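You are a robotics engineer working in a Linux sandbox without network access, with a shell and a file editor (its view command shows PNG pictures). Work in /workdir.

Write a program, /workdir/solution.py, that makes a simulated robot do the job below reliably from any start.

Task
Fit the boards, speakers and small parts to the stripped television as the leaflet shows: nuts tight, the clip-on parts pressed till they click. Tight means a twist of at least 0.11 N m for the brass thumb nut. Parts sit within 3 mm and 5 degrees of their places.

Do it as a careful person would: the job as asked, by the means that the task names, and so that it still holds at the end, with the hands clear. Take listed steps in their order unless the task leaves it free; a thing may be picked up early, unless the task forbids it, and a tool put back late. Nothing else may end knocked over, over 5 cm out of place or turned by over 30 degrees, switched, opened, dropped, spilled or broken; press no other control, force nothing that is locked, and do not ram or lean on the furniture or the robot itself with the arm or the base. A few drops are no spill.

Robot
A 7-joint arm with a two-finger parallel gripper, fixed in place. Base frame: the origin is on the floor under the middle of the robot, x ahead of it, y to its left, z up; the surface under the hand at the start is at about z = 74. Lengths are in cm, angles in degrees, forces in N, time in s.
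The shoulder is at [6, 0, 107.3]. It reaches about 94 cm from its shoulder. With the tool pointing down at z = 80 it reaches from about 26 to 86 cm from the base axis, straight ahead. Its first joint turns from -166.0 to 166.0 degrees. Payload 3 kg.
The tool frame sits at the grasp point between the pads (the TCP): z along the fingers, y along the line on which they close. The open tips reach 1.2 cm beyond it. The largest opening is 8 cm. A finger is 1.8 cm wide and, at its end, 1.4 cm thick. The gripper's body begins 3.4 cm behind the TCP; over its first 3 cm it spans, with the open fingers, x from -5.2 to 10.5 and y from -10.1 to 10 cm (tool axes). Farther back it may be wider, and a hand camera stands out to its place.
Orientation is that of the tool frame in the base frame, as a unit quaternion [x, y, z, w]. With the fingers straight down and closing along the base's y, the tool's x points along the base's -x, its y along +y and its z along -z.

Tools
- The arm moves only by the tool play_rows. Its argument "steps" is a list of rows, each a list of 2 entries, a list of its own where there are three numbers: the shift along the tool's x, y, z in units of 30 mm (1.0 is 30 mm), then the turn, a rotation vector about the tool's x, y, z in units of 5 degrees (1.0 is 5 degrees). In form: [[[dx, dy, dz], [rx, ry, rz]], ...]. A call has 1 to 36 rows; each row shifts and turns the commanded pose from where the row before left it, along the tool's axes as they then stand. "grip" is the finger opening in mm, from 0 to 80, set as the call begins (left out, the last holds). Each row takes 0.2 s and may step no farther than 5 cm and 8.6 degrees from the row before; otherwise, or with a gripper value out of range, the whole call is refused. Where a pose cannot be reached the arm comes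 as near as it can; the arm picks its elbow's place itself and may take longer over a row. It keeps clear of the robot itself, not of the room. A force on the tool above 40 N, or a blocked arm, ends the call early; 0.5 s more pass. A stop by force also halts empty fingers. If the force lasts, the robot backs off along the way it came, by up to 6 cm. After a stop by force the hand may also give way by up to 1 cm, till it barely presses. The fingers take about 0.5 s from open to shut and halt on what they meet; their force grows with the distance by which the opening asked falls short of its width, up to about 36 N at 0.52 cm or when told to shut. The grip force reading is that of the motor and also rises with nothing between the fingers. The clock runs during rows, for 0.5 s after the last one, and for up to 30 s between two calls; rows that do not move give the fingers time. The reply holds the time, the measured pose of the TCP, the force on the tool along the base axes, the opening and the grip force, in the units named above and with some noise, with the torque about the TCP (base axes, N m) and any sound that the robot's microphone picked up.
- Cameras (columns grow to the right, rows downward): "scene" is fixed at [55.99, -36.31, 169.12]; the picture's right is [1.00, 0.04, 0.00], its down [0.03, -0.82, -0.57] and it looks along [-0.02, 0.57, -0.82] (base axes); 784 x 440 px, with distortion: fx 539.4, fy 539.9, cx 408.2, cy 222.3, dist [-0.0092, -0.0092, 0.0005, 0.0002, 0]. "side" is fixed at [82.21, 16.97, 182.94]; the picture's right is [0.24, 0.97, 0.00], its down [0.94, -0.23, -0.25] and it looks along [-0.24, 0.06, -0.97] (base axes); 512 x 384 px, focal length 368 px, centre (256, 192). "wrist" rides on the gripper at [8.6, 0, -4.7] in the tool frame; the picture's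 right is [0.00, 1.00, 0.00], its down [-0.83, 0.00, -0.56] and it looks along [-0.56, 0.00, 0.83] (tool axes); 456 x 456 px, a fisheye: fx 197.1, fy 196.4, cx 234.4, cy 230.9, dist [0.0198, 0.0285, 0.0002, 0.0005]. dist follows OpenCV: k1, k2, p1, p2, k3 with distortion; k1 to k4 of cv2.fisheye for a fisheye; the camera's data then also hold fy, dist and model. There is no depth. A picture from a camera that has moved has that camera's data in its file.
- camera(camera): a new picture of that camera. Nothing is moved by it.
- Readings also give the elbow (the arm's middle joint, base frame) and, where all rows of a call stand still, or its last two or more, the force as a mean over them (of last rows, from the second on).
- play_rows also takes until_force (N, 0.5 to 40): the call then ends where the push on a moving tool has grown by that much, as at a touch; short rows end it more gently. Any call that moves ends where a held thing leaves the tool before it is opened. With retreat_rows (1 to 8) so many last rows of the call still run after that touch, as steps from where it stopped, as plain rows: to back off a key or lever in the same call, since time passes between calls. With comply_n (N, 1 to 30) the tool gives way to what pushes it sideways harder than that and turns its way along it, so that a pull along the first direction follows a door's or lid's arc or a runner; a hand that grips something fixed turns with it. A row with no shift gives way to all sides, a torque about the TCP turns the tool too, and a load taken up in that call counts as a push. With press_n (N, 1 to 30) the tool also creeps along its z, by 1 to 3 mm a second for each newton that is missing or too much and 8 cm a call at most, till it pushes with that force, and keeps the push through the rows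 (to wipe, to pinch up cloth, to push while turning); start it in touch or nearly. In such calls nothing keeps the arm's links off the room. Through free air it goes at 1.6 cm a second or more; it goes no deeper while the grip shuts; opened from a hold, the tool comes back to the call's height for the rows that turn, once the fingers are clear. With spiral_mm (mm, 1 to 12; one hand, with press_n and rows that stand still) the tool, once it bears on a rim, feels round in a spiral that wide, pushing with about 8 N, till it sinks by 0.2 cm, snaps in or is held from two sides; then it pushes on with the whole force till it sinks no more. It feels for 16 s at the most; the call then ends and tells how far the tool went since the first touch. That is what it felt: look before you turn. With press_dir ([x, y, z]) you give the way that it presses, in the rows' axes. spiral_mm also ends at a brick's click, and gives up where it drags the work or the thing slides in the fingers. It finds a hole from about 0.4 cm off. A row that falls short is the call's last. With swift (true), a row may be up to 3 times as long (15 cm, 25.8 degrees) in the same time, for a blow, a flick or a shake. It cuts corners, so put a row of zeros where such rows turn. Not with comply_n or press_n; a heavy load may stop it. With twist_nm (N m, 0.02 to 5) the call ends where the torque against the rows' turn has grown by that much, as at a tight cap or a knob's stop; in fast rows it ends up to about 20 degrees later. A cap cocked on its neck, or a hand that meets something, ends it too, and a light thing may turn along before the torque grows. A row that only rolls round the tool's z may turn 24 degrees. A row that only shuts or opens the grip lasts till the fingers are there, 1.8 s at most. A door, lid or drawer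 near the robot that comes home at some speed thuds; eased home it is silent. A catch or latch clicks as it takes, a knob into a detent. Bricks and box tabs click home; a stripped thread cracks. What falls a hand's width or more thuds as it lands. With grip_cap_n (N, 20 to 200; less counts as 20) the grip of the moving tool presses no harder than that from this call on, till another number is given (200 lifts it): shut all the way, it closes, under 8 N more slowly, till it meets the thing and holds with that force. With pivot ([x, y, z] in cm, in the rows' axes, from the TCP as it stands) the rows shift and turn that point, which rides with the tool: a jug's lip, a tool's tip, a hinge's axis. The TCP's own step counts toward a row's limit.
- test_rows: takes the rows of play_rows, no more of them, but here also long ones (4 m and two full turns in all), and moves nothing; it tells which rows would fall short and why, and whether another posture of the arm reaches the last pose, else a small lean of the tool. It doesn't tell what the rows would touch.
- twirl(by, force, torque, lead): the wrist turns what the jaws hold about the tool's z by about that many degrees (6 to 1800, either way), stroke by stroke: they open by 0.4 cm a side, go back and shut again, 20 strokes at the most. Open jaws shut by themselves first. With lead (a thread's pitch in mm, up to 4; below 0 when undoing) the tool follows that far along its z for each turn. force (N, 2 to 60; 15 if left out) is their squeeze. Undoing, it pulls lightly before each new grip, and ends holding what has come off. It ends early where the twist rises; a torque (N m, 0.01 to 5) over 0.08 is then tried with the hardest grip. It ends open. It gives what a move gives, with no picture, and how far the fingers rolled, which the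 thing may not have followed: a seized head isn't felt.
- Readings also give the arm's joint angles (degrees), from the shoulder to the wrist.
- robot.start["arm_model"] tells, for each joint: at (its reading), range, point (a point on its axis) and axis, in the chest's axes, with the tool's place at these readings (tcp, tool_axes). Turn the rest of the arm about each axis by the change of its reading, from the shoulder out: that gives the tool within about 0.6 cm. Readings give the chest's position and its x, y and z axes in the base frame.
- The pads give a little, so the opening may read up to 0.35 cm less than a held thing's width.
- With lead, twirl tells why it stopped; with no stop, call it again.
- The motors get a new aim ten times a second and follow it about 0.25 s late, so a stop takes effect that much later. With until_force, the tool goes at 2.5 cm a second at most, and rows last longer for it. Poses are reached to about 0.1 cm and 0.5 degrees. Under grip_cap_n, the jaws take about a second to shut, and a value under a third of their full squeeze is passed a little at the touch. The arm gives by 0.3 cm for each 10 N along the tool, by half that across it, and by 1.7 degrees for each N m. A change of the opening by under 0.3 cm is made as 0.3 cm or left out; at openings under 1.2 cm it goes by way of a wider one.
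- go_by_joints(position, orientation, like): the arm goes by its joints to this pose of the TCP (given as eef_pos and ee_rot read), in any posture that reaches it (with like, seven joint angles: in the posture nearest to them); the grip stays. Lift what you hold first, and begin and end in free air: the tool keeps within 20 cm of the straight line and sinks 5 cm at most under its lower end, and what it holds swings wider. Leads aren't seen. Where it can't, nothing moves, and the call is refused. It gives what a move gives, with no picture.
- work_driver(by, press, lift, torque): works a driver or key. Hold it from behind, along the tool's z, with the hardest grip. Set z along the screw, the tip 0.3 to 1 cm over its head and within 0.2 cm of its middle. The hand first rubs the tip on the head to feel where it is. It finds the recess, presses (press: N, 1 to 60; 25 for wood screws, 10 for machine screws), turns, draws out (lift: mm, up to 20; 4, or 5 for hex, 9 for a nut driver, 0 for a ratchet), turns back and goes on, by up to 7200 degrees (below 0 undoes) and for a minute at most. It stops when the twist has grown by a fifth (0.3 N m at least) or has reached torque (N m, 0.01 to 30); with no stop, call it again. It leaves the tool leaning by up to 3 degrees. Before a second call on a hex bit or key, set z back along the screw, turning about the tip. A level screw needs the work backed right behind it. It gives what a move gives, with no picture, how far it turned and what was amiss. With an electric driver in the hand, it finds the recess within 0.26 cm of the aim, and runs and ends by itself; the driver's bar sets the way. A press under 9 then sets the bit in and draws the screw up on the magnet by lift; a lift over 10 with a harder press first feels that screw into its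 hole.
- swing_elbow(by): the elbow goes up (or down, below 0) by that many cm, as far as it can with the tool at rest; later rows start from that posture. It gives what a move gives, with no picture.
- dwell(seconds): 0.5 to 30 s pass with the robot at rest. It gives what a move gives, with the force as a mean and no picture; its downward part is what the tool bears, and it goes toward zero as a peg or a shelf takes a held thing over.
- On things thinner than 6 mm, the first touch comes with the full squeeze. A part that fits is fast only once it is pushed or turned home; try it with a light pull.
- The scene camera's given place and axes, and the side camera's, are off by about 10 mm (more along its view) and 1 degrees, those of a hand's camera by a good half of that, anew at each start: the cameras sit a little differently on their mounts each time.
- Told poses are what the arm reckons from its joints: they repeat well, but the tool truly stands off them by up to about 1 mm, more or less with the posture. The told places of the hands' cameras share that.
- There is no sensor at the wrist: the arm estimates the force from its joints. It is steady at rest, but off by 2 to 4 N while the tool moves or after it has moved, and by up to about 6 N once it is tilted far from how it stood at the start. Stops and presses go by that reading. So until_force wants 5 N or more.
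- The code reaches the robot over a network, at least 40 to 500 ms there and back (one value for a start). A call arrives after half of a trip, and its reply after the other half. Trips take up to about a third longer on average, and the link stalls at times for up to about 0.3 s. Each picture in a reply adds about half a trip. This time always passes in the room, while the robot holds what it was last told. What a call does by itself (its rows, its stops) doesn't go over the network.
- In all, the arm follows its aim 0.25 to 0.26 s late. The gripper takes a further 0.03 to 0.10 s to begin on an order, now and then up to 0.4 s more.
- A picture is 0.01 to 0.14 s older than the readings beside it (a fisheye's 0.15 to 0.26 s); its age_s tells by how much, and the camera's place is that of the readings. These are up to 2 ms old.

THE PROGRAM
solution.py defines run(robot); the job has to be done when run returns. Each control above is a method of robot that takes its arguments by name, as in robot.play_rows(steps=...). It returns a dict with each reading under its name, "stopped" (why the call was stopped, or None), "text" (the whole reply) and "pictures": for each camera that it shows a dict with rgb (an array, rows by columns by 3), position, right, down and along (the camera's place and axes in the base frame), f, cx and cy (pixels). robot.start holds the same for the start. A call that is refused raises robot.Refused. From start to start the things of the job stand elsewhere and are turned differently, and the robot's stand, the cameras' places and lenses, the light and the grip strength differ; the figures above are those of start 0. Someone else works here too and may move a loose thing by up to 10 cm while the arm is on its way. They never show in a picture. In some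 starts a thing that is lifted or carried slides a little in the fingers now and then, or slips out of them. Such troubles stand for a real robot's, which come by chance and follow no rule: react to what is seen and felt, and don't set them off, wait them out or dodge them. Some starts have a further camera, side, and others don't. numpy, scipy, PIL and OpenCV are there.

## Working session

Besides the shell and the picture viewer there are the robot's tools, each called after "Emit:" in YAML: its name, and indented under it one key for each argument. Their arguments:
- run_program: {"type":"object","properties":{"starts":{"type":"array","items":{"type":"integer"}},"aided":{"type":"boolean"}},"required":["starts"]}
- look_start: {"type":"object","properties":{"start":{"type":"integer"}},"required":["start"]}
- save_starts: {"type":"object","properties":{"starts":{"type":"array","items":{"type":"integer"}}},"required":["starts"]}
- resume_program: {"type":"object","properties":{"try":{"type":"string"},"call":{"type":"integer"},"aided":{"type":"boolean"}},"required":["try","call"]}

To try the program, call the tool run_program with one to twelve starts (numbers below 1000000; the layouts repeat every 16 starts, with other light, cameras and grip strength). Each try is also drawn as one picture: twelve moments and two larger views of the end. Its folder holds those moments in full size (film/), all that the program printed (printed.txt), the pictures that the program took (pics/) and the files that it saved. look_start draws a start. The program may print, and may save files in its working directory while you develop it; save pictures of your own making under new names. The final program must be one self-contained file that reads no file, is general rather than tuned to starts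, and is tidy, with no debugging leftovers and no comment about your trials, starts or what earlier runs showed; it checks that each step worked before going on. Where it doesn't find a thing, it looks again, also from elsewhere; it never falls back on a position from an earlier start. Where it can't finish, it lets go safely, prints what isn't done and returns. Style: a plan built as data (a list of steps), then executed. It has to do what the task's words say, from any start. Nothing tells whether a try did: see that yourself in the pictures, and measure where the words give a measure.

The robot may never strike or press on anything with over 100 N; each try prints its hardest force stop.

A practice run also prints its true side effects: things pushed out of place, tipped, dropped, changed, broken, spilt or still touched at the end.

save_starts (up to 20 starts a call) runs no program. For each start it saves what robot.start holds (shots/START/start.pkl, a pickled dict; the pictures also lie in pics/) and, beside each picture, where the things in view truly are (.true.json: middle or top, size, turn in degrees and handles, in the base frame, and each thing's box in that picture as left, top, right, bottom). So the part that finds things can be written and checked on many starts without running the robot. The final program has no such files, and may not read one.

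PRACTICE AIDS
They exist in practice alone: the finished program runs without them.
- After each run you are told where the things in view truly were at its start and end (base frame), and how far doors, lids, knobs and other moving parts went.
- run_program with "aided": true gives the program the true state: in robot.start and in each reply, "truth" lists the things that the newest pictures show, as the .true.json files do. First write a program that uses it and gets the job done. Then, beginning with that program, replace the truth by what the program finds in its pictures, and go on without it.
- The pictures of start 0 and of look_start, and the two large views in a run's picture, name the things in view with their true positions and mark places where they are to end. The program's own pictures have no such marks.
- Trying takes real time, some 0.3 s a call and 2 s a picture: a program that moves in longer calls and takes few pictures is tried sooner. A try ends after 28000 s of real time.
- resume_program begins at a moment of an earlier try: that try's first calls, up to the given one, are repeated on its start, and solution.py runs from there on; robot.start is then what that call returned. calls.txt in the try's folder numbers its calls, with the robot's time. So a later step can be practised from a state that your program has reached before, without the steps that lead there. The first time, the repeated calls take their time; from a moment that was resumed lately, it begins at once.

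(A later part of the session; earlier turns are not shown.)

```bash
cd /workdir/dev; cat m3b_search.py m3c_parts.py m4_world.py
```

```text
# ---------------------------------------------------------------- finding parts by their colours

def sphere_points(count):
    z = 1 - (2 * np.arange(count) + 1) / count
    around = np.arange(count) * math.pi * (3 - math.sqrt(5))
    return np.stack([np.sqrt(1 - z * z) * np.cos(around), np.sqrt(1 - z * z) * np.sin(around), z], 1)


SIDES = sphere_points(260).astype(np.float32)
RIM = len(STUFFS)   # marks a point just outside a part's outline


class Aspects:
    """A solid as it shows from every side: sample points within its outline and, each fourth, just outside."""

    def __init__(self, solid, count=600, size=64):
        chance = np.random.default_rng(0)
        rim = min(0.2 + 0.04 * solid.radius, 0.4)
        steps = np.linspace(-1, 1, size) * (solid.radius + rim)
        cell, tables = steps[1] - steps[0], []
        for side in SIDES:
            right = unit(np.cross(side, (0.3, 0.5, 0.8)))
            grid = steps[:, None, None] * right + steps[None, :, None] * np.cross(side, right)
            grid = grid.reshape(-1, 3) + chance.uniform(-cell / 2, cell / 2, (size * size, 3))
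            eye = side * (14 + solid.radius)
            rays = unit(grid - eye)
            depth, stuff, normal = solid.cast(eye + solid.centre, rays)
            away, nearest = distance_transform_edt((stuff < 0).reshape(size, size), return_indices=True)
            depth, away = depth.reshape(size, size)[tuple(nearest)].ravel(), away.ravel() * cell
            inside, outside = np.flatnonzero(stuff >= 0), np.flatnonzero((stuff < 0) & (away < rim + cell / 2))
            picks = np.resize(chance.permutation(inside), count)
            picks[3::4] = np.resize(chance.permutation(outside), count // 4)
            areas = np.where(stuff[picks] < 0, 4 * 0.6, 4 / 3) * len(inside) * cell * cell
            tables.append((eye + rays[picks] * depth[picks, None], normal[picks], areas, stuff[picks]))
        self.points, self.normals, self.areas, stuff = (np.array(column, np.float32) for column in zip(*tables))
        self.stuff = np.where(stuff < 0, RIM, stuff).astype(int)
        self.main = np.bincount(self.stuff[self.stuff < RIM]).argmax()


def draw(view, scene):
    """Depth, stuff and whether the surface faces aside, for each pixel of a view of the hand and a scene."""
    pixels = np.stack(np.meshgrid(*[np.arange(0.5, len(view.rgb), 2)] * 2), -1)
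    view.bundle = view.bundle or Bundle(view.eye, view.rays(pixels))
    depth, stuff, flank = view.bundle.cast([(hand_in_view(view.opening), view.tool)] + scene)
    depth = np.where(in_picture(view, pixels), depth, 0).astype(np.float32)
    return [a.repeat(2, 0).repeat(2, 1) for a in (depth, stuff, flank)]


class Evidence:
    """How much better each stuff of a kind explains each pixel of a view than the known scene does."""

    def __init__(self, view, scene, kind):
        self.view, self.aspects = view, kind.aspects
        self.depth, stuff, flank = depth, _, _ = draw(view, scene)
        colours = log_colour(cv2.GaussianBlur(view.rgb, (0, 0), 0.6))
        plain = (stuff <= STUFFS.index("table")) & ~flank & (self.depth > 0)
        cast = np.median(colours[plain] - log_colour(COLOURS)[stuff[plain]], axis=0) if plain.sum() > 500 else 0
        shade = shades(colours - cast)
        known = np.maximum(looks_like(shade, stuff, flank), np.where(stuff >= STUFFS.index("paper"), 4.5, 1))
        window = 4.2 * kind.solid.radius * view.f[0] / np.quantile(depth[np.isfinite(depth) & (depth > 8)], 0.15)
        if window < 200:
            around = shades(log_colour(cv2.medianBlur(view.rgb, int(window) | 1)) - cast)
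            known = np.maximum(known, likeness(shade, around, 0.2, 0.05))
        self.gain = np.zeros((RIM + 1, 2, *stuff.shape), np.float32)
        for own, aside in itertools.product(set(kind.solid.stuff) - {UNKNOWN}, (0, 1)):
            self.gain[own, aside] = np.clip((looks_like(shade, own, aside) - known) / 5, -0.7, 1)
        self.gain[RIM] = -np.maximum(self.gain[self.aspects.main].max(0), 0)

    def weigh(self, axes, centres, count):
        """For each pose: the pixels that it explains, and the pixels that it covers."""
        view, aspects = self.view, self.aspects
        axes, towards, camera = (a.astype(np.float32) for a in (axes, view.eye - centres, view.T[:3, :3]))
        side = ((towards[:, None] @ axes)[:, 0] @ SIDES.T).argmax(1)
        q = aspects.points[side, :count] @ (axes.transpose(0, 2, 1) @ camera) - (towards @ camera)[:, None]
        x, y = (np.clip(a + 0.5, 0, len(self.depth) - 1).astype(int) for a in view.pixel(q))
        stuff, flank = aspects.stuff[side, :count], (aspects.normals[side, :count] @ axes[:, 2, :, None])[..., 0] < 0.5
        weight = aspects.areas[side, :count] * (np.sqrt((q * q).sum(-1)) < self.depth[y, x] + 0.8)
        weight = weight * np.where(np.append(MIRRORS, False)[stuff] & flank, 0.2, 1)
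        scale = view.f[0] ** 2 / (towards * towards).sum(1) / count
        return (weight * self.gain[stuff, flank * 1, y, x]).sum(1) * scale, (weight * (stuff < RIM)).sum(1) * scale


def climb(evidence, axes, centres, radius, play, keep, rounds=7):
    """Improve a crowd of poses by trial and error; gives the best, with what each explains and covers."""
    chance = np.random.default_rng(1)
    first_axes, first_centres = axes, centres

    def weigh(axes, centres, origin, count):
        explained, covered = np.sum([e.weigh(axes, centres, count) for e in evidence], 0)
        tilt = 1 - (axes[:, 2] * first_axes[origin, 2]).sum(1)
        lift = (centres[:, 2] - first_centres[origin, 2]) ** 2
        return explained - covered * (0.6 * tilt + 0.04 * lift), covered

    origin = np.arange(len(axes))
    for stage in range(rounds):
        count, share = min(60 + 80 * stage, 600), 0.62 ** stage
        merit, covered = weigh(axes, centres, origin, count)
        best = np.argsort(-merit)[:max(keep, int(len(merit) * 0.55))] if stage else np.arange(len(merit))
        axes, centres, origin, merit, covered = (a[best] for a in (axes, centres, origin, merit, covered))
        for _ in range(8 + stage):
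            free = chance.random((len(axes), 6)) < 0.5
            move = chance.normal(size=free.shape) * free * share
            shift = move[:, :3] * (play, play, min(play, 0.35))
            spin = Rotation.from_rotvec(move[:, 3:] * (0.2, 0.2, 0.22) * min(1, 4 / radius) ** 0.5).as_matrix()
            tried, covers = weigh(spin @ axes, centres + shift, origin, count)
            better = tried > merit
            axes = np.where(better[:, None, None], spin @ axes, axes)
            centres = centres + shift * better[:, None]
            merit, covered = np.where(better, tried, merit), np.where(better, covers, covered)
    best = np.argsort(-merit)
    return axes[best], centres[best], merit[best], covered[best]
# ---------------------------------------------------------------- the parts

UPRIGHT, FLIPPED, ON_END = np.eye(3), turn(X, 180), turn(Y, 90)
ON_FRONT, ON_BACK = turn(X, 90), turn(X, -90)


class Pinch:
    """A box within a part whose two faces across one axis the pads can take; a higher cost makes it a later choice."""

    def __init__(self, axis, xs, ys, zs, cost=0):
        ends = np.array([xs, ys, zs], float)
        self.axis, self.mid, self.cost = np.array(axis), ends.mean(1), cost
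        size = ends[:, 1] - ends[:, 0]
        self.width = size @ self.axis
        first, second = np.diag(size)[self.axis == 0]
        ticks = np.linspace(-0.47, 0.47, 16)
        self.face = (ticks[:, None, None] * first + ticks[None, :, None] * second).reshape(-1, 3)
        self.area = size.prod() / self.width


def pinches(axes, xs, ys, zs, cost=0):
    return [Pinch(axis, xs, ys, zs, cost + 0.1 * k) for k, axis in enumerate(axes)]


class Kind:
    """A sort of part, in a frame under its middle that stands as the chassis's does once it is fitted.

    `rests` are the ways it can lie; it looks the same after each 1/`folds` of a turn (0: any turn).
    A pose that scores more than `sure` ends a search for it.
    """

    def __init__(self, name, pieces, rests, folds, pinches=(), sure=0.9):
        self.name, self.solid, self.rests, self.folds = name, Solid(pieces), rests, folds
        self.pinches, self.sure = pinches, sure

    def aspects(self):
        return Aspects(self.solid)

    def skin(self):
        """Points all over its surface."""
        inner = self.aspects.stuff[:, :3] < RIM
        return self.aspects.points[:, :3][inner] + self.solid.centre

    def twins(self, T):
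        """The poses in which it looks the same as in T."""
        if not self.folds:
            level = np.cross(T[:3, 2], Z) if abs(T[2, 2]) < 0.9 else np.cross(T[:3, 2], X)
            T = pose(T[:3, 3], np.array([np.cross(unit(level), T[:3, 2]), unit(level), T[:3, 2]]).T)
        count = self.folds or (24 if abs(T[2, 2]) > 0.9 else 1)
        poses = [T @ pose(axes=turn(Z, 360 * k / count)) for k in range(count)]
        if FLIPPED is not self.rests[-1] and not self.folds:
            poses += [P @ pose(2 * self.solid.centre, FLIPPED) for P in poses]
            poses = [P for P in poses if P[2, 2] > -0.5]
        return poses

    def apart(self, A, B):
        """Distance between the middles and angle (degrees) of two poses, as far as they differ for this kind."""
        distance = np.linalg.norm(apply(A, self.solid.centre) - apply(B, self.solid.centre))
        return distance, min(gap(T, B)[1] if self.folds else angle(T[:3, 2], B[:3, 2]) for T in self.twins(A))


def dot(stuff, x, y, diameter, z):
    return post(stuff, x, y, diameter, (z - 0.02, z + 0.004))


def holes(places, z, diameter=0.37):
    return [dot("hole", x, y, diameter, z) for x, y in places]


SPACER = Kind(
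    "nylon spacer", [post("white", 0, 0, 1.2, (0, 1.2)), post("hole", 0, 0, 0.42, (-0.004, 1.204))],
    [UPRIGHT, ON_END], 0,
    pinches([Y], (-0.2, 0.2), (-0.6, 0.6), (0, 1.2)) + pinches([Z], (-0.45, 0.45), (-0.45, 0.45), (0, 1.2)))
NUT = Kind(
    "thumb nut",
    [post("brass", 0, 0, 1.62, (0.4, 1.4)), post("brass", 0, 0, 1.1, (0, 0.4)), post("hole", 0, 0, 0.42, (-0.004, 1.404))],
    [UPRIGHT, ON_END, FLIPPED], 0,
    pinches([Y], (-0.2, 0.2), (-0.81, 0.81), (0.75, 1.4)) + pinches([Y], (-0.2, 0.2), (-0.81, 0.81), (0.4, 1.4), 0.3)
    + pinches([Z], (-0.45, 0.45), (-0.45, 0.45), (0, 1.4)), sure=0.6)
MAIN_BOARD = Kind(
    "main board",
    [block("green", 0, 0, 14, 10, (0, 0.16)), block("charcoal", -0.8, 0.8, 1.9, 1.9, (0.16, 0.27)),
     block("metal", 3.8, 0, 2.2, 2.6, (0.16, 1.1)), post("unknown", 3.8, 0, 0.88, (1.1, 1.86)),
     block("charcoal", 0, -3, 4.56, 1.26, (0.16, 1.1))]
    + [post("unknown", x, -3, 0.8, (1.1, 1.86)) for x in (-1.5, 0, 1.5)]
    + [block("metal", 6.4, 2 * s, 1.2, 1.5, (0.16, 0.68)) for s in BOTH]
    + [post("unknown", x, y, 0.65, (0.16, 0.71)) for x, y in ((-3.65, 2.8), (1.7, 3), (-5, 0.4), (-5, -0.8))]
    + [post("white", -0.8 + 1.7 * s, 0.8, 0.26, (0.16, 0.87)) for s in BOTH] + holes(corners(0, 0, 6, 4), 0.16),
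    [UPRIGHT], 1,
    pinches([Y], (-2.28, 2.28), (-3.63, -2.37), (0.16, 1.1)) + pinches([X], (2.7, 4.9), (-1.3, 1.3), (0.16, 1.1), 0.2)
    + pinches([Y], (2.7, 4.9), (-1.3, 1.3), (0.16, 1.1), 0.7) + pinches([X], (-2.28, 2.28), (-3.63, -2.37), (0.16, 1.1), 1))
SUPPLY_BOARD = Kind(
    "supply board",
    [block("tan", 0, 0, 11.2, 8.8, (0, 0.16)), block("charcoal", 0, 0, 3.16, 1.38, (0.16, 2.5)),
     block("yellow", 0, 0, 2.04, 2.66, (0.63, 2.35)), post("charcoal", -3.3, 0.8, 1.7, (0.16, 2.38)),
     dot("metal", -3.3, 0.8, 1.35, 2.38), block("yellow", -2.8, -2.2, 1.74, 0.76, (0.16, 1.4)),
     block("unknown", 0, 3.4, 4.2, 0.7, (0.16, 1.5))]
    + [post("unknown", x, y, 0.72, (0.16, 1.36)) for x, y in ((3.4, 1.4), (3.4, -0.2), (2.2, -2.8))]
    + holes(corners(0, 0, 4.8, 3.6), 0.16),
    [UPRIGHT], 1,
    pinches([Y], (-1.02, 1.02), (-1.33, 1.33), (0.63, 2.35)) + pinches([Y], (-3.5, -3.1), (-0.05, 1.65), (0.3, 2.38), 1.5)
    + pinches([X], (-4.15, 1.58), (0.3, 1), (0.3, 2.38), 1.5))
TIMING_BOARD = Kind(
    "timing board",
    [block("blue", 0, 0, 5.6, 3.4, (0, 0.16)), block("white", 0, 0.6, 3, 0.9, (0.16, 1.06)),
     block("grey", 0, 0.6, 2.58, 0.24, (1.04, 1.064)), block("charcoal", 0, -0.8, 1, 0.8, (0.16, 0.23))]
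    + holes([(-2.2, 0), (2.2, 0)], 0.16, 0.32),
    [UPRIGHT], 1, pinches([Y, X], (-1.5, 1.5), (0.15, 1.05), (0.16, 1.06)))
SHIELD = Kind(
    "tin shield",
    [block("metal", 0, 0, 7, 4.8, (0, 1.98))]
    + holes(itertools.product(np.linspace(-2.4, 2.4, 7), np.linspace(-1.2, 1.2, 4)), 1.98, 0.25),
    [UPRIGHT], 2, pinches([Y, X], (-3.5, 3.5), (-2.4, 2.4), (0, 1.98)))
HEAT_SINK = Kind(
    "heat sink", [block("black", 0, 0, 4.2, 2.6, (0, 0.2)), block("black", 0, 0, 2.4, 2.6, (0.2, 1.6))],
    [UPRIGHT, ON_FRONT, FLIPPED], 2,
    pinches([Y, X], (-1.2, 1.2), (-1.3, 1.3), (0.2, 1.6)) + pinches([X], (-2.1, 2.1), (-1.3, 1.3), (0, 0.2), 0.5))
SPEAKER = Kind(
    "speaker",
    [box("charcoal", (-4.68, 4.68), (-1.2, -1), (0, 2.38)), box("charcoal", (-2.98, 2.98), (-1, 0.98), (0, 2.38)),
     boss("metal", 0, 1.2, 2, (0.98, 1.38))]
    + [piece for x in (-3.85, 3.85) for piece in (post("charcoal", x, 0, 1.68, (0, 1.5)), post("grey", x, 0, 1.1, (1.5, 1.59)))]
    + holes([(-3.85, 0), (3.85, 0)], 1.59, 0.4),
    [UPRIGHT, ON_FRONT, ON_BACK, FLIPPED], 1,
    pinches([Y], (-0.8, 0.8), (-1.2, 1.38), (0.4, 2)) + pinches([Z, X], (-2.98, 2.98), (-1, 0.98), (0, 2.38), 0.2))
INLET = Kind(
    "mains inlet", [block("white", 0, 0, 2.76, 1.74, (0.02, 2.18))] + holes([(-0.43, 0), (0.43, 0)], 2.18, 0.95),
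    [UPRIGHT, ON_FRONT, ON_END, FLIPPED], 2, pinches([Y, X, Z], (-1.38, 1.38), (-0.87, 0.87), (0, 2.18)))
SADDLE = Kind(
    "cable saddle",
    [block("yellow", 0, 0, 2.18, 1.16, (0, 0.7)), block("yellow", 0, 0, 2.18, 0.8, (1.7, 1.9))]
    + [block("yellow", 0.99 * s, 0, 0.2, 0.8, (0.7, 1.7)) for s in BOTH],
    [UPRIGHT, ON_FRONT, ON_END, FLIPPED], 2,
    pinches([X, Z], (-1.09, 1.09), (-0.4, 0.4), (0, 1.9)) + pinches([Y], (-1.09, 1.09), (-0.58, 0.58), (0, 0.7), 0.5))
KEY_BLOCK = Kind(
    "key block",
    [block("red", 0, 0, 4.14, 1.52, (0, 1.8))] + [post("white", 0.7 * k, 0, 0.45, (1.8, 1.93)) for k in range(-2, 3)],
    [UPRIGHT, ON_FRONT, ON_END, FLIPPED], 2, pinches([Y, X], (-2.07, 2.07), (-0.76, 0.76), (0, 1.8)))
SOCKET_PLATE = Kind(
    "socket plate", [block("charcoal", 0, 0, 0.4, 11, (0, 3.4))],
    [UPRIGHT], 2, pinches([X], (-0.2, 0.2), (-5.5, 5.5), (0, 3.4)))
LEAFLET = Kind("leaflet", [block("paper", 0, 0, 41.8, 30.6, (-0.2, 0))], [turn(X, 60.3)], 1)
# ---------------------------------------------------------------- what is where

class Part:
    """One part: its kind, its pose as last seen, whether it has been fitted, and the tool's poses that failed on it."""

    def __init__(self, kind, T=None):
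        self.kind, self.T, self.fitted, self.failures = kind, T, False, []

    @property
    def centre(self):
        return apply(self.T, self.kind.solid.centre)


class Sighting:
    """A pose that would explain some pictures: how many pixels it explains, and what share of its own."""

    def __init__(self, kind, axes, centre, merit, covered):
        self.T = pose(centre - axes @ kind.solid.centre, axes)
        self.centre, self.merit, self.share = centre, merit, merit / max(covered, 30)


class Relief:
    """The heights of a scene, as seen from above."""

    STEP, CORNER = 0.25, np.array([-72, -32])

    def __init__(self, frame):
        self.local = inverse(frame)
        self.grid = plane_grid(frame, self.CORNER[0], 72, self.CORNER[1], 42, self.STEP)
        eye = frame[:3, 3] + 1e4 * Z
        self.bundle = Bundle(eye, unit(self.grid - eye))
        self.heights = self.padded = None

    def show(self, scene):
        depth = self.bundle.cast(scene)[0]
        heights = self.bundle.eye[2] + depth * self.bundle.rays[:, 2].reshape(depth.shape)
        self.heights = np.maximum(heights, 0).astype(np.float32)
        self.padded = cv2.dilate(self.heights, disc(0.75 / self.STEP))
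        return self

    def cells(self, points):
        cells = np.rint((apply(self.local, points)[..., :2] - self.CORNER) / self.STEP).astype(int)
        cells = np.clip(cells, 0, np.array(self.padded.shape[::-1]) - 1)
        return cells[..., 1], cells[..., 0]

    def clearance(self, points, at_least=0):
        """How far the lowest of some points is over what lies under or close beside it, or over a given height."""
        return (points[..., 2] - np.maximum(self.padded[self.cells(points)], at_least)).min(-1)


def disc(radius):
    return cv2.getStructuringElement(cv2.MORPH_ELLIPSE, (2 * round(radius) + 1,) * 2)


class World:
    """The bench as far as it is known. `frame` is the pose in which the chassis was first found."""

    def __init__(self, frame):
        self.frame = frame
        self.fixed = [(BENCH, frame), (CHASSIS, frame)]
        self.parts = []
        self.map = Relief(frame)

    @property
    def chassis(self):
        return self.fixed[1][1]

    def follow_chassis(self, views, guess=None):
        """The chassis lies loose: fit it to some views, and take the fitted parts along. Whether it was found."""
        guess = self.chassis if guess is None else guess
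        others = [thing for thing in self.scene() if thing[0] is not CHASSIS]
        about = pose(views[0].tool[:3, 3] * (1, 1, 0) + self.frame[2, 3] * Z)
        seen = fit(views, CHASSIS, guess, others, np.array([0.1, 0.1, 0.03, 0.01, 0.01, 0.2]), about=about)
        if seen.share < 0.4:
            wide = fit(views, CHASSIS, guess, others, np.array([1, 1, 0.03, 0.01, 0.01, 3]), (20, 12, 6, 3, 2), about)
            seen = max(seen, wide, key=lambda f: f.share)
        log("tv", f"{seen.share:.2f}", (apply(seen.T @ inverse(self.chassis), about[:3, 3]) - about[:3, 3]).round(2), six(inverse(self.frame) @ seen.T)[[0, 1, 5]])  #dev
        if seen.share > 0.2:
            level = pose(seen.T[:3, 3] * (1, 1, 0) + self.frame[2, 3] * Z, turn(Z, heading(seen.T[:3, 0])))
            for part in self.parts:
                if part.fitted:
                    part.T = level @ inverse(self.chassis) @ part.T
            self.fixed[1] = CHASSIS, level
        return seen.share > 0.2

    def relief(self, *without):
        return self.map.show(self.scene(*without))

    def find_leaflet(self, views):
        """Add the leaflet, which leans somewhere behind the chassis, to the fixed things."""
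        evidence = [Evidence(view, self.fixed, LEAFLET) for view in views]
        trials = np.array(list(itertools.product(np.arange(-12, 12.1, 1.5), np.arange(21, 32.0), range(-18, 19, 3))))
        axes = np.array([self.frame[:3, :3] @ turn(Z, yaw) @ LEAFLET.rests[0] for yaw in trials[:, 2]])
        centres = apply(self.frame, trials * (1, 1, 0) + 11.4 * Z)
        best = sum(e.weigh(axes, centres, 300)[0] for e in evidence).argmax()
        self.fixed.append((LEAFLET.solid, pose(centres[best], axes[best])))

    def scene(self, *without):
        return self.fixed + [(p.kind.solid, p.T) for p in self.parts if p.T is not None and p not in without]

    def floor(self, points):
        """Height of whatever would bear a part at each point."""
        bearers = self.fixed[:2] + [(p.kind.solid, p.T) for p in self.parts if p.fitted and p.kind.solid.radius > 4]
        heights = [solid.top(apply(inverse(T), points)) + T[2, 3] for solid, T in bearers]
        return np.maximum(np.max(heights, 0), self.frame[2, 3] + TABLE_TOP)

    def vacant(self, kind, spot):
        """Whether a kind could have its middle at a spot: off the leads and the leaflet, not under a bulkier part."""
        x, y, _ = apply(inverse(self.frame), spot)
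        column = spot + np.arange(0, 3, 0.3)[:, None] * Z
        larger = [p for p in self.parts if p.T is not None and p.kind.solid.bulk > 2 * kind.solid.bulk]
        covered = any(p.kind.solid.distance(apply(inverse(p.T), column)).min() < 0.1 for p in larger)
        printed = any(leaflet.distance(apply(inverse(T), [spot]))[0] < 3 for leaflet, T in self.fixed[2:])
        return not covered and not printed and (x < TRAY[0] or y < TRAY[1])

    def lay(self, kind, spot, rests):
        """Every way in which a kind could lie at a spot, as axes and centres."""
        yaws = np.arange(0, 360, 20)
        axes = np.array([self.frame[:3, :3] @ turn(Z, yaw) @ rest for rest in rests
                         for yaw in (yaws if kind.folds or abs(rest[2, 2]) < 0.5 else [0] * 4)])
        points = spot + (kind.skin[::3] - kind.solid.centre) @ axes.transpose(0, 2, 1)
        rise = np.quantile(self.floor(points) - points[..., 2], 0.98, axis=1)
        return axes, spot + rise[:, None] * Z

    def likely_spots(self, kind, evidence, count, near=None, reach=0):
        """Places on the bench where the views show a patch of the kind's main colour and about its size."""
        step, solid = 0.4, kind.solid
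        grid = plane_grid(self.frame, -55, 60, -25, 22, step)
        grid[..., 2] = self.floor(grid) + min(solid.high[2] * 0.8, 1.5)
        total, weight = np.zeros((2, *grid.shape[:2]), np.float32)
        for e in evidence:
            pixels, away = e.view.project(grid), np.linalg.norm(grid - e.view.eye, axis=-1)
            seen = (away < sample(e.depth, pixels) + 0.8) * (25 / away) ** 5
            total += seen * sample(np.maximum(e.gain[kind.aspects.main].max(0), 0), pixels)
            weight += seen
        colour = total / (weight + 0.02)
        inner, outer = (cv2.GaussianBlur(colour, (0, 0), size * solid.radius / step) for size in (0.35, 1.0))
        score, spots = inner - outer, []
        for leaflet, T in self.fixed[2:]:
            local = apply(inverse(T), grid)
            score[(abs(local[..., 0]) < leaflet.high[0] + 1.5) & (local[..., 2] < 1)] = 0
        if near is not None:
            score[np.linalg.norm((grid - near)[..., :2], axis=-1) > reach] = 0
        while len(spots) < count and score.max() > 0.02:
            spots.append(grid[np.unravel_index(score.argmax(), score.shape)])
            score[np.linalg.norm((grid - spots[-1])[..., :2], axis=-1) < 0.5 + 0.7 * solid.radius] = 0
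        return spots

    def sighting(self, kind, evidence, spot, rests):
        """The pose near a spot that best explains the colours of the views."""
        solid = kind.solid
        useful = [e for e in evidence if np.linalg.norm(e.view.project(spot) - e.view.c) < 226]
        useful = sorted(useful, key=lambda e: np.linalg.norm(e.view.eye - spot))[:4] or evidence
        found = climb(useful, *self.lay(kind, spot, rests), solid.radius, 0.3 * solid.radius, 10)
        return Sighting(kind, *(column[0] for column in found))

    def search(self, kind, views, count, without=(), near=None, reach=0):
        """The best sightings of a kind, at different places."""
        scene = self.scene(*without)
        evidence = [Evidence(view, scene, kind) for view in views]
        spots = self.likely_spots(kind, evidence, count, near, reach)
        found = []
        for seen in sorted((self.sighting(kind, evidence, spot, kind.rests) for spot in spots), key=lambda s: -s.share):
            apart = all(np.linalg.norm(seen.centre - other.centre) > 0.8 * kind.solid.radius for other in found)
            if apart and self.vacant(kind, seen.centre):
                found.append(seen)
        return found

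    def identify(self, part, views):
        """The pose that best fits some views of a part, its score, and by how much that beats any other pose."""
        kind, solid, scene = part.kind, part.kind.solid, self.scene(part)
        evidence = [Evidence(view, scene, kind) for view in views]
        spread = np.array([0.15 + 0.06 * solid.radius] * 3 + [8] * 3)
        fits = []
        for rest in kind.rests:
            T = fit(views, solid, self.sighting(kind, evidence, part.centre, [rest]).T, scene, spread, (8, 4)).T
            middle, up = pose(apply(T, solid.centre)), T[:3, np.argmax(abs(T[2, :3]))]
            for yaw in (0, 180, 90, 270) if abs(T[2, 2]) < 0.7 else (0, 180)[:1 + (kind.folds == 1)]:
                fits.append(fit(views, solid, middle @ pose(axes=turn(up, yaw)) @ inverse(middle) @ T, scene, spread))
        poses = np.array([f.T for f in fits])
        centres = poses[:, :3, :3] @ solid.centre + poses[:, :3, 3]
        explained, covered = np.sum([e.weigh(poses[:, :3, :3], centres, 600) for e in evidence], 0)
        found, sought = np.array([(f.found, f.sought) for f in fits]).T
        lead = explained.argmax()
        scores = explained / max(covered[lead], 30) + (found - 0.15 * sought) / sought[lead] + 0.15
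        best = scores.argmax()
        rivals = [score for score, T in zip(scores, poses) if kind.apart(T, poses[best])[1] > 25]
        return fits[best], scores[best], scores[best] - max(rivals, default=0)
```

```bash
cd /workdir/dev; cat m5_hand.py m6_eyes.py m7_find.py
```

```text
# ---------------------------------------------------------------- the hand's bulk

TIP, FINGER_WIDTH, PAD_WIDTH = 1.2, 1.8, 1.3
FINGER_STEPS = ((1.4, TIP), (1.75, 0.6), (2.2, -0.4), (2.7, -1.3))   # thickness, and how far ahead it reaches


def crust(xs, ys, zs, step=0.9):
    """Points over the faces of a box."""
    ticks = [np.linspace(a, b, math.ceil((b - a) / step) + 1) for a, b in (xs, ys, zs)]
    points = np.stack(np.meshgrid(*ticks), -1).reshape(-1, 3)
    return points[((points == points.min(0)) | (points == points.max(0))).any(1)]


BODY = np.vstack([crust((-2.2, 2.2), (-10.2, 10.2), (-4.5, -3.4)), crust((-5.2, 3.3), (-10.2, 10.2), (-10, -4.5), 1.2),
                  crust((3.3, 9.9), (-1.8, 1.8), (-9, -5.1)), crust((-6, 6), (-8, 8), (-28, -10), 3)])
SHUT = np.vstack([crust((-1, 1), (-thick, thick), (reach - 0.5, reach), 0.5) for thick, reach in FINGER_STEPS])


def finger_points(opening):
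    return np.array([(x, side * (opening / 2 + y), z) for side in BOTH for x in (-0.9, 0, 0.9)
                     for y, z in ((0, TIP),) + FINGER_STEPS])


def bulk(opening):
    return np.vstack([BODY, finger_points(opening)])


# ---------------------------------------------------------------- choosing a grip

LEANS = (0, 12, -12, 22, -22, -28, 33, -33, -38, 41, -43, 46, 50)   # degrees about the closing line; above 0 the camera is up
ROOMS = ((0.6, 0.3, 0), (0.4, 0.2, 0.15), (0.25, 0.1, 0.5))   # gap beside each pad, clearance, and the cost of so little
TOPPLING = ((-0.6, -1.1), (0, -1.1), (1.2, -0.4), (3.2, -0.1))   # the fingertips' way past a top edge: ahead and up
CATCH = 0.9   # how far under a part's top the fingertips reach to push it along
ALONG = np.linspace(0, 1, 25)[:, None, None]

Grip = collections.namedtuple("Grip", "pinch G opening cost")   # G: the tool's pose in the part's frame
Way = collections.namedtuple("Way", "start grip goal cost")     # the part's pose before and after


def settle_fingers(pinch, axes, scene):
    """The best grip with given axes of the tool that keeps the fingers off a scene, all in the part's frame."""
    T = pose(pinch.mid, axes)
    xs, ys = np.arange(-3, 3.01, 0.1), np.arange(0.06, 3.7, 0.1)
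    grid = np.stack(np.meshgrid(xs, np.concatenate([ys, -ys]), [0]), -1)[:, :, 0]
    grid[..., 1] += np.sign(grid[..., 1]) * pinch.width / 2
    eye = apply(T, -1e4 * Z)
    depth = cast_scene(scene, eye, unit(apply(T, grid) - eye).reshape(-1, 3))[0]
    depth = depth.reshape(2, len(ys), len(xs)).min(0) - 1e4
    across, _, ahead = (pinch.face @ axes).T
    best = None
    for spare, clear, price in ROOMS:
        spare = min(spare, (8 - pinch.width) / 2)
        fronts = np.max([np.where(ys < thick + spare + clear, reach, -9) for thick, reach in FINGER_STEPS], 0)
        free = np.minimum(depth - fronts[:, None], 9).min(0)
        half = round((FINGER_WIDTH / 2 + clear) / 0.1)
        deepest = np.lib.stride_tricks.sliding_window_view(free, 2 * half + 1).min(1) - clear / 2 - 0.07
        x = xs[half:-half, None] + np.zeros(8)
        z = np.minimum(deepest[:, None], ahead.min() + 0.9) - np.arange(8) * 0.15
        abreast = abs(across - x[..., None]) < PAD_WIDTH / 2
        on_pad = abreast & (abs(ahead - z[..., None] - 0.3) < 0.9)
        share = on_pad.mean(-1) * pinch.area / min(pinch.area, 1.2) * (abreast.mean(-1) * np.ptp(across) > 0.35)
        cost = 2 * (1 - np.minimum(share, 0.8)) ** 2 - 0.1 * share + 0.15 * abs(x) + 0.03 * z + price + pinch.cost
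        at = np.unravel_index(cost.argmin(), cost.shape)
        if share[at] > 0.2 and (best is None or cost[at] < best.cost):
            best = Grip(pinch, T @ pose((x[at], 0, z[at])), pinch.width + 2 * spare, cost[at])
    return best


def approaches(part):
    """Each way to come at a part from above: its pose, the pinch, the tool's axes in its frame, and the lean."""
    for T in part.kind.twins(part.T):
        for pinch, side in itertools.product(part.kind.pinches, BOTH):
            closing = side * pinch.axis
            if abs(T[2, :3] @ closing) < 0.6 and (side > 0 or part.kind.folds or abs(T[2, 2]) < 0.9):
                down = -T[2, :3] * (pinch.axis == 0)
                down = np.sign(down) * (abs(down) == abs(down).max())
                for lean in LEANS:
                    yield T, pinch, np.array([np.cross(closing, down), closing, down]).T @ turn(Y, lean), lean


FLOOR = Solid([block("mat", 0, 0, 40, 40, (-1, 0))])


def turns_left(axes):
    """About how many quarter turns it takes to stand a part with these axes upright."""
    up = axes[2]
    return 2.5 * max(-up[2], 0) + 1.3 * abs(up[0]) + abs(up[1])


def on_floor(kind, axes):
    return pose(-Z * (kind.skin @ axes[2]).min(), axes)


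def tippings(part):
    """Each way to take a part and put it on a floor, with or without a quarter turn that the hand's lean all but makes."""
    kind, options = part.kind, []
    for (T, pinch, axes, lean), quarter in itertools.product(approaches(part), (0, 90, -90)):
        rest = downward(0) @ turn(Y, lean + quarter) @ axes.T
        if any(np.allclose(abs(rest[2]), abs(r[2]), atol=0.1) for r in kind.rests):
            for reached in LEANS if quarter or lean < -35 else [lean]:
                short = abs(lean + quarter - reached)
                goal = on_floor(kind, downward(0) @ turn(Y, reached) @ axes.T)
                cost = 3 * turns_left(rest) + short / 25 + (abs(lean) + abs(reached)) / 200
                drops = () if short > 25 else (0, 0.5) if quarter else (0,)
                options += [(cost + drop, T, pinch, axes, raised(goal, drop)) for drop in drops]
    return options


def next_picks(part):
    """Rough poses of the tool for tipping on a part that has been let go over a floor; none if it will stand upright."""
    up = part.T[:3, abs(part.T[2, :3]).argmax()]
    rest = on_floor(part.kind, Rotation.from_rotvec(swing(up * np.sign(up[2]), Z)).as_matrix() @ part.T[:3, :3])
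    rest = shifted(rest, -apply(rest, part.kind.solid.centre) * (1, 1, 0))
    options = tippings(Part(part.kind, rest)) if rest[2, 2] < 0.9 else []
    lowest = min((cost + pinch.cost for cost, _, pinch, _, _ in options), default=0)
    tools = [T @ pose(pinch.mid, axes) for cost, T, pinch, axes, _ in options if cost + pinch.cost < lowest + 0.05]
    return [raised(T, max(1.5 - T[2, 3], 0)) for T in tools[::len(tools) // 6 + 1]]


class Planner:
    """Chooses how to take a part and where it goes, within the arm's reach and clear of everything."""

    def __init__(self, world, linkage, part):
        self.world, self.linkage, self.part = world, linkage, part
        self.scene, self.relief = world.scene(part), world.relief(part)
        self.known = {}

    def strain(self, T):
        """The cost of bringing the tool to a pose along its z, and of lifting it from there."""
        if self.relief.clearance(apply(T, BODY)) < 0.3:
            return math.inf
        failed = sum(distance < 2 and degrees < 20 for distance, degrees in (gap(T, P) for P in self.part.failures))
        return max(self.linkage.strain(P) for P in (T, T @ pose(-3 * Z), raised(T, 3))) + 3 * failed

    def rough_strain(self, T):
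        key = T.round(2).tobytes()
            self.known[key] = self.linkage.strain(T @ pose(-1.6 * Z))

    def best(self, options, round_goal, strain_at_goal):
        """The cheapest of some (cost, pose of the part, pinch, axes of the tool, goal) whose fingers have room."""
        found, lowest = None, math.inf
        bounds = [cost + pinch.cost + self.rough_strain(T @ pose(pinch.mid, axes))
                  + (self.rough_strain(goal @ pose(pinch.mid, axes)) if round_goal is self.scene else 0)
                  for cost, T, pinch, axes, goal in options]
        for tried, k in enumerate(np.argsort(bounds)):
            if bounds[k] + 0.15 >= lowest or (found and tried > 300):
                break
            cost, T, pinch, axes, goal = options[k]
            scene = [(solid, inverse(T) @ P) for solid, P in self.scene + [(self.part.kind.solid, T)]]
            grip = settle_fingers(pinch, axes, scene + [(solid, inverse(goal) @ P) for solid, P in round_goal])
            if grip and cost + grip.cost < lowest:
                cost += grip.cost + self.strain(T @ grip.G) + strain_at_goal(goal @ grip.G)
                if cost < lowest:
                    found, lowest = Way(T, grip, goal, cost), cost
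        return found

    def to_seat(self, seat, steepest):
        """The way that takes the part to its seat in one go, with the tool no more aslant there than `steepest`."""
        kind, options = self.part.kind, []
        goals = kind.twins(seat)[::1 if kind.folds else 3]
        for T, pinch, axes, _ in approaches(self.part):
            slant = angle(axes[:, 2], -Z)
            if slant <= steepest:
                options += [(slant / 12 + gap(T, goal)[1] / 600, T, pinch, axes, goal) for goal in goals]
        return self.best(options, self.scene, self.strain)

    def to_floor(self, options):
        return self.best(options, [(FLOOR, pose())], lambda T: 0 if apply(T, BODY)[:, 2].min() > 0.5 else math.inf)

    def to_bench(self, near):
        """The way that sets the part down on an open piece of the mat, as much more upright as one go can make it."""
        options = tippings(self.part)
        for _ in range(3):
            way = self.to_floor(options)
            if not way:
                break
            goal = self.free_place(way.goal, way.grip.G, near)
            if goal is not None:
                return way._replace(goal=goal)
            options = [option for option in options if not np.allclose(option[-1][2], way.goal[2], atol=0.01)]
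        return None

    def to_topple(self):
        """The tool's poses for pushing a lying part over onto its foot with the fingers' sides, and their opening."""
        part = self.part
        skin, way = apply(part.T, part.kind.skin), unit(-part.T[:3, 2] * (1, 1, 0))
        edge = part.centre * (1, 1, 0) + way * ((skin - part.centre) @ way).min() + Z * skin[:, 2].max()
        opening = max(np.ptp(skin @ np.cross(way, Z)) - 5, 0)
        arc = [edge + way * (ahead - FINGER_WIDTH / 2) + Z * (TIP + up) for ahead, up in TOPPLING]
        swept = np.vstack([skin + way * ahead + 0.2 * Z for ahead in (0, 2, 4)])
        paths = [[pose(place, downward(heading(way) + yaw)) for place in arc] for yaw in (0, 180)]
        path = min(paths, key=lambda path: sum(map(self.strain, path)))
        fingers = np.vstack([apply(T, finger_points(opening)) for T in path])
        if abs(part.T[2, 2]) < 0.2 and self.relief.clearance(np.vstack([swept, fingers])) > 0 and max(map(self.strain, path)) < 1:
            return path, opening
        return None

    def behind(self, axes, shift, aside):
        """The cost and the pose of the shut fingers, with given axes, behind the part's top for a push by `shift`."""
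        part, relief, ahead = self.part, self.relief, unit(shift)
        skin, fingers = apply(part.T, part.kind.skin), SHUT @ axes.T
        level = skin[:, 2].max() - CATCH
        crown, tips = skin[skin[:, 2] > level], fingers[fingers[:, 2] < fingers[:, 2].min() + CATCH]
        crown = crown[np.linalg.norm(crown - min(crown, key=lambda p: math.dist(p[:2], part.centre[:2])), axis=1) < 2.8]
        place = (crown.mean(0) - tips.mean(0)) * (1, 1, 0) + (level - tips[:, 2].min()) * Z
        place += ahead * ((crown @ ahead).min() - ((tips + place) @ ahead).max() - 0.4) + aside * np.cross(Z, ahead)
        swept = fingers + place + ALONG * shift
        rise = max((relief.heights[relief.cells(swept)] + 0.2 - swept[..., 2]).max(),
                   0.31 - relief.clearance(BODY @ axes.T + place + ALONG[::4] * shift).min(), 0)
        T = pose(place + rise * Z, axes)
        if rise > CATCH - 0.35 or part.kind.solid.distance(apply(inverse(part.T) @ T, SHUT)).min() < 0.15:
            return math.inf, T
        askew = abs(aside) + abs(ahead @ axes[:, 1]) + angle(axes[:, 2], -Z) / 40
        return rise + askew + max(self.strain(T), self.strain(shifted(T, shift))), T

    def to_push(self):
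        """A pose of the shut fingers behind the part, and the shift that brings it to where it can be taken."""
        part, relief, shoulder = self.part, self.relief, self.linkage.shoulder
        skin, outward = apply(part.T, part.kind.skin), heading(part.centre - shoulder)
        room = distance_transform_edt((relief.heights > 0) & (relief.heights < skin[:, 2].min() + 0.3)) * relief.STEP
        tools = [turn(turn(Z, outward) @ Y, -lean) @ downward(outward + roll)
                 for lean in (0, 15, 28, 36, 43) for roll in range(90, 361, 30)]

        def drawback(shift):
            end = part.centre + shift
            return max(np.linalg.norm((end - shoulder)[:2]) - 62, 0) / 3 - min(room[relief.cells(end)], 8)

        fallback = None
        for shift in sorted((turn(Z, yaw) @ X * far for yaw in range(0, 360, 15) for far in (4, 7, 10)), key=drawback):
            swept = skin + 0.8 * unit(shift) + ALONG * shift
            if room[relief.cells(part.centre + shift)] and (relief.heights[relief.cells(swept)] < swept[..., 2] + 0.3).all():
                choices = (self.behind(axes, shift, aside) for axes in tools for aside in (0, -0.8, 0.8))
                cost, T = min(choices, key=lambda pair: pair[0])
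                if cost < math.inf:
                    if self.to_floor(tippings(Part(part.kind, shifted(part.T, shift)))):
                        return T, shift
                    if not fallback and drawback(shift) < drawback(0 * shift):
                        fallback = T, shift
        return fallback

    def free_place(self, lying, G, near):
        """A pose like `lying` on the open mat or on rails, where the tool can leave the part and take it again."""
        relief, kind, mat = self.relief, self.part.kind, self.world.frame[2, 3] + MAT_TOP
        lying = shifted(lying, -apply(lying, kind.solid.centre) * (1, 1, 0))
        room = distance_transform_edt(abs(relief.heights - mat) < 0.1)[::6, ::6] * relief.STEP
        spots = relief.grid[::6, ::6] * (1, 1, 0) + mat * Z
        open_enough = room > min(kind.solid.radius + 1, 6)
        spots, room = spots[open_enough], room[open_enough]
        if kind.solid.radius > 6:
            spots, room = np.vstack([spots, apply(self.world.frame, ON_RAILS)]), np.append(room, [9] * len(ON_RAILS))
        out = np.linalg.norm((spots - self.linkage.shoulder)[:, :2], axis=-1)
        costs = (np.linalg.norm(spots - near, axis=-1) / 25 + abs(out - 52) / 12
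                 + np.maximum(kind.solid.radius + 3 - room, 0))
        next_tools = next_picks(Part(kind, lying))
        found, lowest = None, math.inf
        for cost, spot in sorted(zip(costs, spots), key=lambda pair: pair[0]):
            for yaw in range(0, 360, 20) if cost + 0.1 < lowest else ():
                there = pose(spot, turn(Z, yaw))
                T = there @ lying
                if relief.clearance(np.vstack([apply(T @ G, finger_points(4)), apply(T, kind.skin) + 0.2 * Z])) > 0.05:
                    total = cost + self.strain(T @ G)
                    if total < lowest:
                        total += min((self.strain(there @ tool) for tool in next_tools), default=0)
                    if total < lowest:
                        found, lowest = T, total
        return found
# ---------------------------------------------------------------- getting about and looking

REST = 6   # still rows after which the arm is steady enough for a picture


class Scout:
    """Takes the hand about the bench, clear of what is on it, and finds things."""

    def __init__(self, robot):
        self.arm = Arm(robot)
        self.home, self.world = self.arm.tool, None
        self.held = self.in_hand = None

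    @property
    def clutter(self):
        """The height up to which a part may stand where none is known."""
        return self.world.frame[2, 3] + MAT_TOP + 1.8

    def travel(self, goal, rest=REST, **options):
        """Go to a pose, high enough over everything on the way."""
        arm, frame = self.arm, self.world.frame
        relief = self.world.relief(self.held)
        points = bulk(max(arm.opening, options.get("grip", 0) / 10))
        if self.held:
            points = np.vstack([points, apply(self.in_hand, self.held.kind.skin)])

        def needs(*poses):
            """For the poses along a way, their heights and the heights that they need."""
            way = [T for A, B in zip(poses, poses[1:]) for T in arm.between(A, B, 1.2, 7)]
            heights = np.array([T[2, 3] for T in way])
            return heights, heights + 1.2 - [relief.clearance(apply(T, points), self.clutter) for T in way]

        for _ in range(3):
            arm.untwist(frame[2, 3] + 18)
            start = arm.tool
            front = [shifted(T, frame[:3, 1] * min(-4 - apply(inverse(frame), T[:3, 3])[1], 0)) for T in (start, goal)]
            heights, needed = needs(start, goal)
            way = [start, goal]
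            if (needed > heights).any():
                height, detour = needed.max(), needs(start, *front, goal)[1].max()
                if detour < height - 4:
                    way, height = [start, *front, goal], detour
                way = [raised(T, max(height - T[2, 3], 0)) for T in way] + [goal]
            way = [T for before, T in zip([start] + way, way) if max(gap(before, T)) > 0.01] or [goal]
            pace = dict(step=4.5, degrees=8) if self.held else dict(step=9, degrees=20, swift=True)
            if arm.go(*way, eased=True, rest=rest, **pace, **options):
                return arm.lift_elbow()
            if arm.reply["stopped"]:
                break
        raise Trouble(f"the arm did not get where it was sent ({arm.reply['stopped'] or 'out of reach'})")

    def vantage(self, spot, distance, earlier=(), slants=(45, 33)):
        """A tool pose from which the camera sees a spot, from as new a side as may be."""
        arm, relief, points = self.arm, self.world.relief(self.held), bulk(8)
        outward = heading(spot - arm.shoulder)
        choices = []
        for roll, slant, lean, more in itertools.product(range(90, 361, 30), (*slants, 15, 0, -12), (0, 20, -20), (0, 1.5, 3, 6)):
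            axes = downward(outward + roll)
            side = turn(axes[:, 1], -slant) @ Z
            axes = turn(turn(Z, outward) @ Y, -lean) @ axes
            T = pose(spot + side * (distance + more) - axes @ CAMERA, axes)
            if angle(-side, axes @ (-0.56, 0, 0.83)) < 48:
                novelty = min([angle(side, view.eye - spot) for view in earlier] + [70])
                cost = abs(arm.split(T)[6] - arm.split(arm.tool)[6]) / 25 + abs(lean) / 2 + 3 * more - novelty
                choices.append((cost + 12 * (slant not in slants), len(choices), T))
        for _, _, T in sorted(choices):
            if relief.clearance(apply(T, points), self.clutter) > 1.2 and arm.linkage.strain(T) < 0.7:
                return T
        raise Trouble("there is no place to look from")

    def look_from(self, T):
        self.travel(T, **({} if self.held else dict(grip=80)))
        return self.arm.look()

    def look_round(self, spot, distance, count, views=(), slants=(45, 33)):
        """Views of a spot from several sides."""
        views = list(views)
        while len(views) < count:
            views.append(self.look_from(self.vantage(spot, distance, views, slants)))
        return views

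    def find_chassis(self):
        """The rough pose of the chassis, looked for from the start's place and then round the robot."""
        arm = self.arm
        views = [arm.look()]
        outward = heading(arm.tool[:3, 3] - arm.shoulder)
        for aside in (-35, -70, -105, 35, None):
            score, frame = spot_chassis(views)
            if score > 0.6:
                return frame
            if aside is not None:
                place = arm.shoulder * (1, 1, 0) + turn(Z, outward + aside) @ (45, 0, 108)
                arm.go(pose(place, downward(outward + aside + 180)), rest=REST)
                views.append(arm.look())
        raise Trouble("the television is nowhere to be seen")

    def look_over(self, frame, u, v, height, yaw=0, tilt=(0, 0, 0)):
        """A view from over a point of the chassis's plane toward its back, if the arm gets there."""
        axes = downward(yaw - 90)
        T = frame @ pose((u, v, height) - axes @ CAMERA, axes @ Rotation.from_rotvec(tilt, degrees=True).as_matrix())
        if self.arm.linkage.strain(T) > 1.5:
            return []
        return [self.look_from(T)]

    def get_bearings(self):
        """Find the chassis, feel its height and calibrate the camera on it; gives the views that this took."""
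        arm = self.arm
        frame = self.find_chassis()
        self.world = World(frame)
        views = self.look_over(frame, 0, -18, 32)
        frame = spot_chassis(views)[1] if views else frame
        self.world = World(frame)
        views += self.look_over(frame, -19, -18, 22) + self.look_over(frame, 0, -18, 22) + self.look_over(frame, 19, -18, 22)
        self.world.find_leaflet(views)
        for place in CALIBRATION_PLACES:
            views += self.look_over(frame, *place)
        over = frame @ pose((11.5, -6.5, TIP + 1.5), downward(-90))
        self.travel(raised(over, 3), rest=0, grip=0)
        arm.go(over, rest=3)
        touched = not arm.go(raised(over, -4), step=0.15, until_force=6)
        frame = raised(frame, arm.tool[2, 3] - TIP - frame[2, 3])
        arm.go(raised(over, 3))
        trials = [calibrate(views, frame @ pose(back * Y)) for back in (0, -1.2, 1.2, 2.4)]
        mount, seen = max(trials, key=lambda trial: trial[1].share)
        log("calibrated", [round(t[1].share, 2) for t in trials], (seen.T[:3, 3] - frame[:3, 3]).round(2), mount[:3])  #dev
        if not touched or seen.share < 0.3:
            raise Trouble("the camera could not be calibrated on the chassis")
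        arm.mount, self.world = mount, World(seen.T)
        for view in views:
            view.correct(mount)
        self.world.find_leaflet(views[:4])
        return views[:4]

    def keep_up(self, views):
        """Update the chassis's pose from some views or, if it has been shifted, from afar; whether the views sufficed."""
        world = self.world
        if world.follow_chassis(views):
            return True
        views = [view for u in (0, -12, 12) for view in self.look_over(world.frame, u, -18, 28)]
        rough = spot_chassis(views)[1]
        if not world.follow_chassis(views) and not world.follow_chassis(views, raised(rough, world.frame[2, 3] - rough[2, 3])):
            raise Trouble("the chassis is no longer where it was")
        return False

    def survey(self, whole=False):
        """Views of the two ends of the bench, or of all of it."""
        frame, views = self.world.frame, []
        for u in (-19, 0, 19) if whole else ():
            views += self.look_over(frame, u, -18, 22)
        for side in (1, -1):
            views += self.look_over(frame, 38 * side, -18, 22)
            views += self.look_round(apply(frame, (36 * side, 7, 0)), 23, 1, slants=(15, 0))
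        return views


# the camera's place over the chassis, and the turn and tilt of the tool
CALIBRATION_PLACES = [(0, -4, 20, -80), (0, -12, 20, 0, (25, 0, 0)), (0, -12, 20, 0, (-25, 0, 0)),
                      (0, -8, 20, 0, (0, 25, 0)), (0, -4, 20, 80), (-11, -7, 12), (11, -7, 12)]
# ---------------------------------------------------------------- keeping track of the parts

LIKELY = 0.45   # the score of a part's pose that will do if no better turns up


class Finder(Scout):
    """Knows where the loose parts lie, and looks for them again when they are not there."""

    def __init__(self, robot):
        super().__init__(robot)
        self.views = []   # the latest close views

    def enter(self, kinds, views):
        """Enter a part for each of a list of kinds, the bulkiest first, where the views suggest that it lies."""
        world = self.world
        for kind in sorted(dict.fromkeys(kinds), key=lambda kind: -kind.solid.bulk):
            count = kinds.count(kind)
            seen = [s.T for s in world.search(kind, views, count + 6) if self.within_reach(s.centre)]
            world.parts += [Part(kind, T) for T in (seen + [None] * count)[:count]]

    def take_stock(self, kinds, views):
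        """Find out where the parts lie. The larger ones could be in the hand's way, so each gets a close look."""
        self.enter([kind for kind in kinds if kind.solid.bulk > 8], views)
        for again, part in itertools.product((False, True), self.world.parts):
            if part.T is None or not again:
                with contextlib.suppress(Trouble):
                    self.locate(part)
        self.enter([kind for kind in kinds if kind.solid.bulk <= 8], views)

    def within_reach(self, spot):
        return np.linalg.norm((spot - self.arm.shoulder)[:2]) < 95

    def look_at(self, part, count=3, views=()):
        return self.look_round(part.centre, 9.5 + 1.1 * part.kind.solid.radius, count, views)

    def inspect(self, part):
        """Look closely where a part is thought to be; gives the score of the pose found, 0 if there is none."""
        self.views = []
        for count in (3, 4, 5):
            self.views = self.look_at(part, count, self.views)
            best, score, margin = self.world.identify(part, self.views)
            log("identify", part.kind.name, f"{score:.2f}/{best.share:.2f}/{margin:.2f}", err(part.kind, best.T))  #dev
            if score < 0.35 or best.share < 0.15:
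                return 0
            part.T = best.T
            if not self.world.vacant(part.kind, part.centre):
                return score / 2
            if margin > 0.05 and score > LIKELY and best.share > 0.22:
                break
        return score * (best.share > 0.22)

    def leads(self, part):
        """Poses at which a part may be, from ever wider searches."""
        world, kind = self.world, part.kind
        if part.T is not None:
            last = part.centre
            yield part.T
            wider = self.views + self.look_round(last, 22, 2, slants=(33, 15))
            yield from [s.T for s in world.search(kind, wider, 6, [part], last, 14) if s.share > 0.1][:2]
        views = self.survey(whole=True)
        yield from [s.T for s in world.search(kind, views, 10, [part]) if self.within_reach(s.centre)][:4]

    def locate(self, part, doubt=0):
        """Find a part and its exact pose; the more doubt there is, the better a pose must score to end the search."""
        highest, likeliest = LIKELY, None
        for T in self.leads(part):
            part.T = T
            score = self.inspect(part)
            if score > part.kind.sure + doubt:
                return self.refine_neighbours(part)
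            if score > highest:
                highest, likeliest = score, part.T
        part.T = likeliest
        if likeliest is None:
            raise Trouble(f"the {part.kind.name} is nowhere to be found")

    def refine_neighbours(self, part):
        """Use the close views of a part for the poses of the loose parts round it."""
        for other in self.world.parts:
            if other is not part and other.T is not None and not other.fitted:
                if other.kind.solid.distance(apply(inverse(other.T), [part.centre]))[0] < part.kind.solid.radius + 4.5:
                    best, score, _ = self.world.identify(other, self.views)
                    if score > LIKELY and best.share > 0.15:
                        other.T = best.T
```

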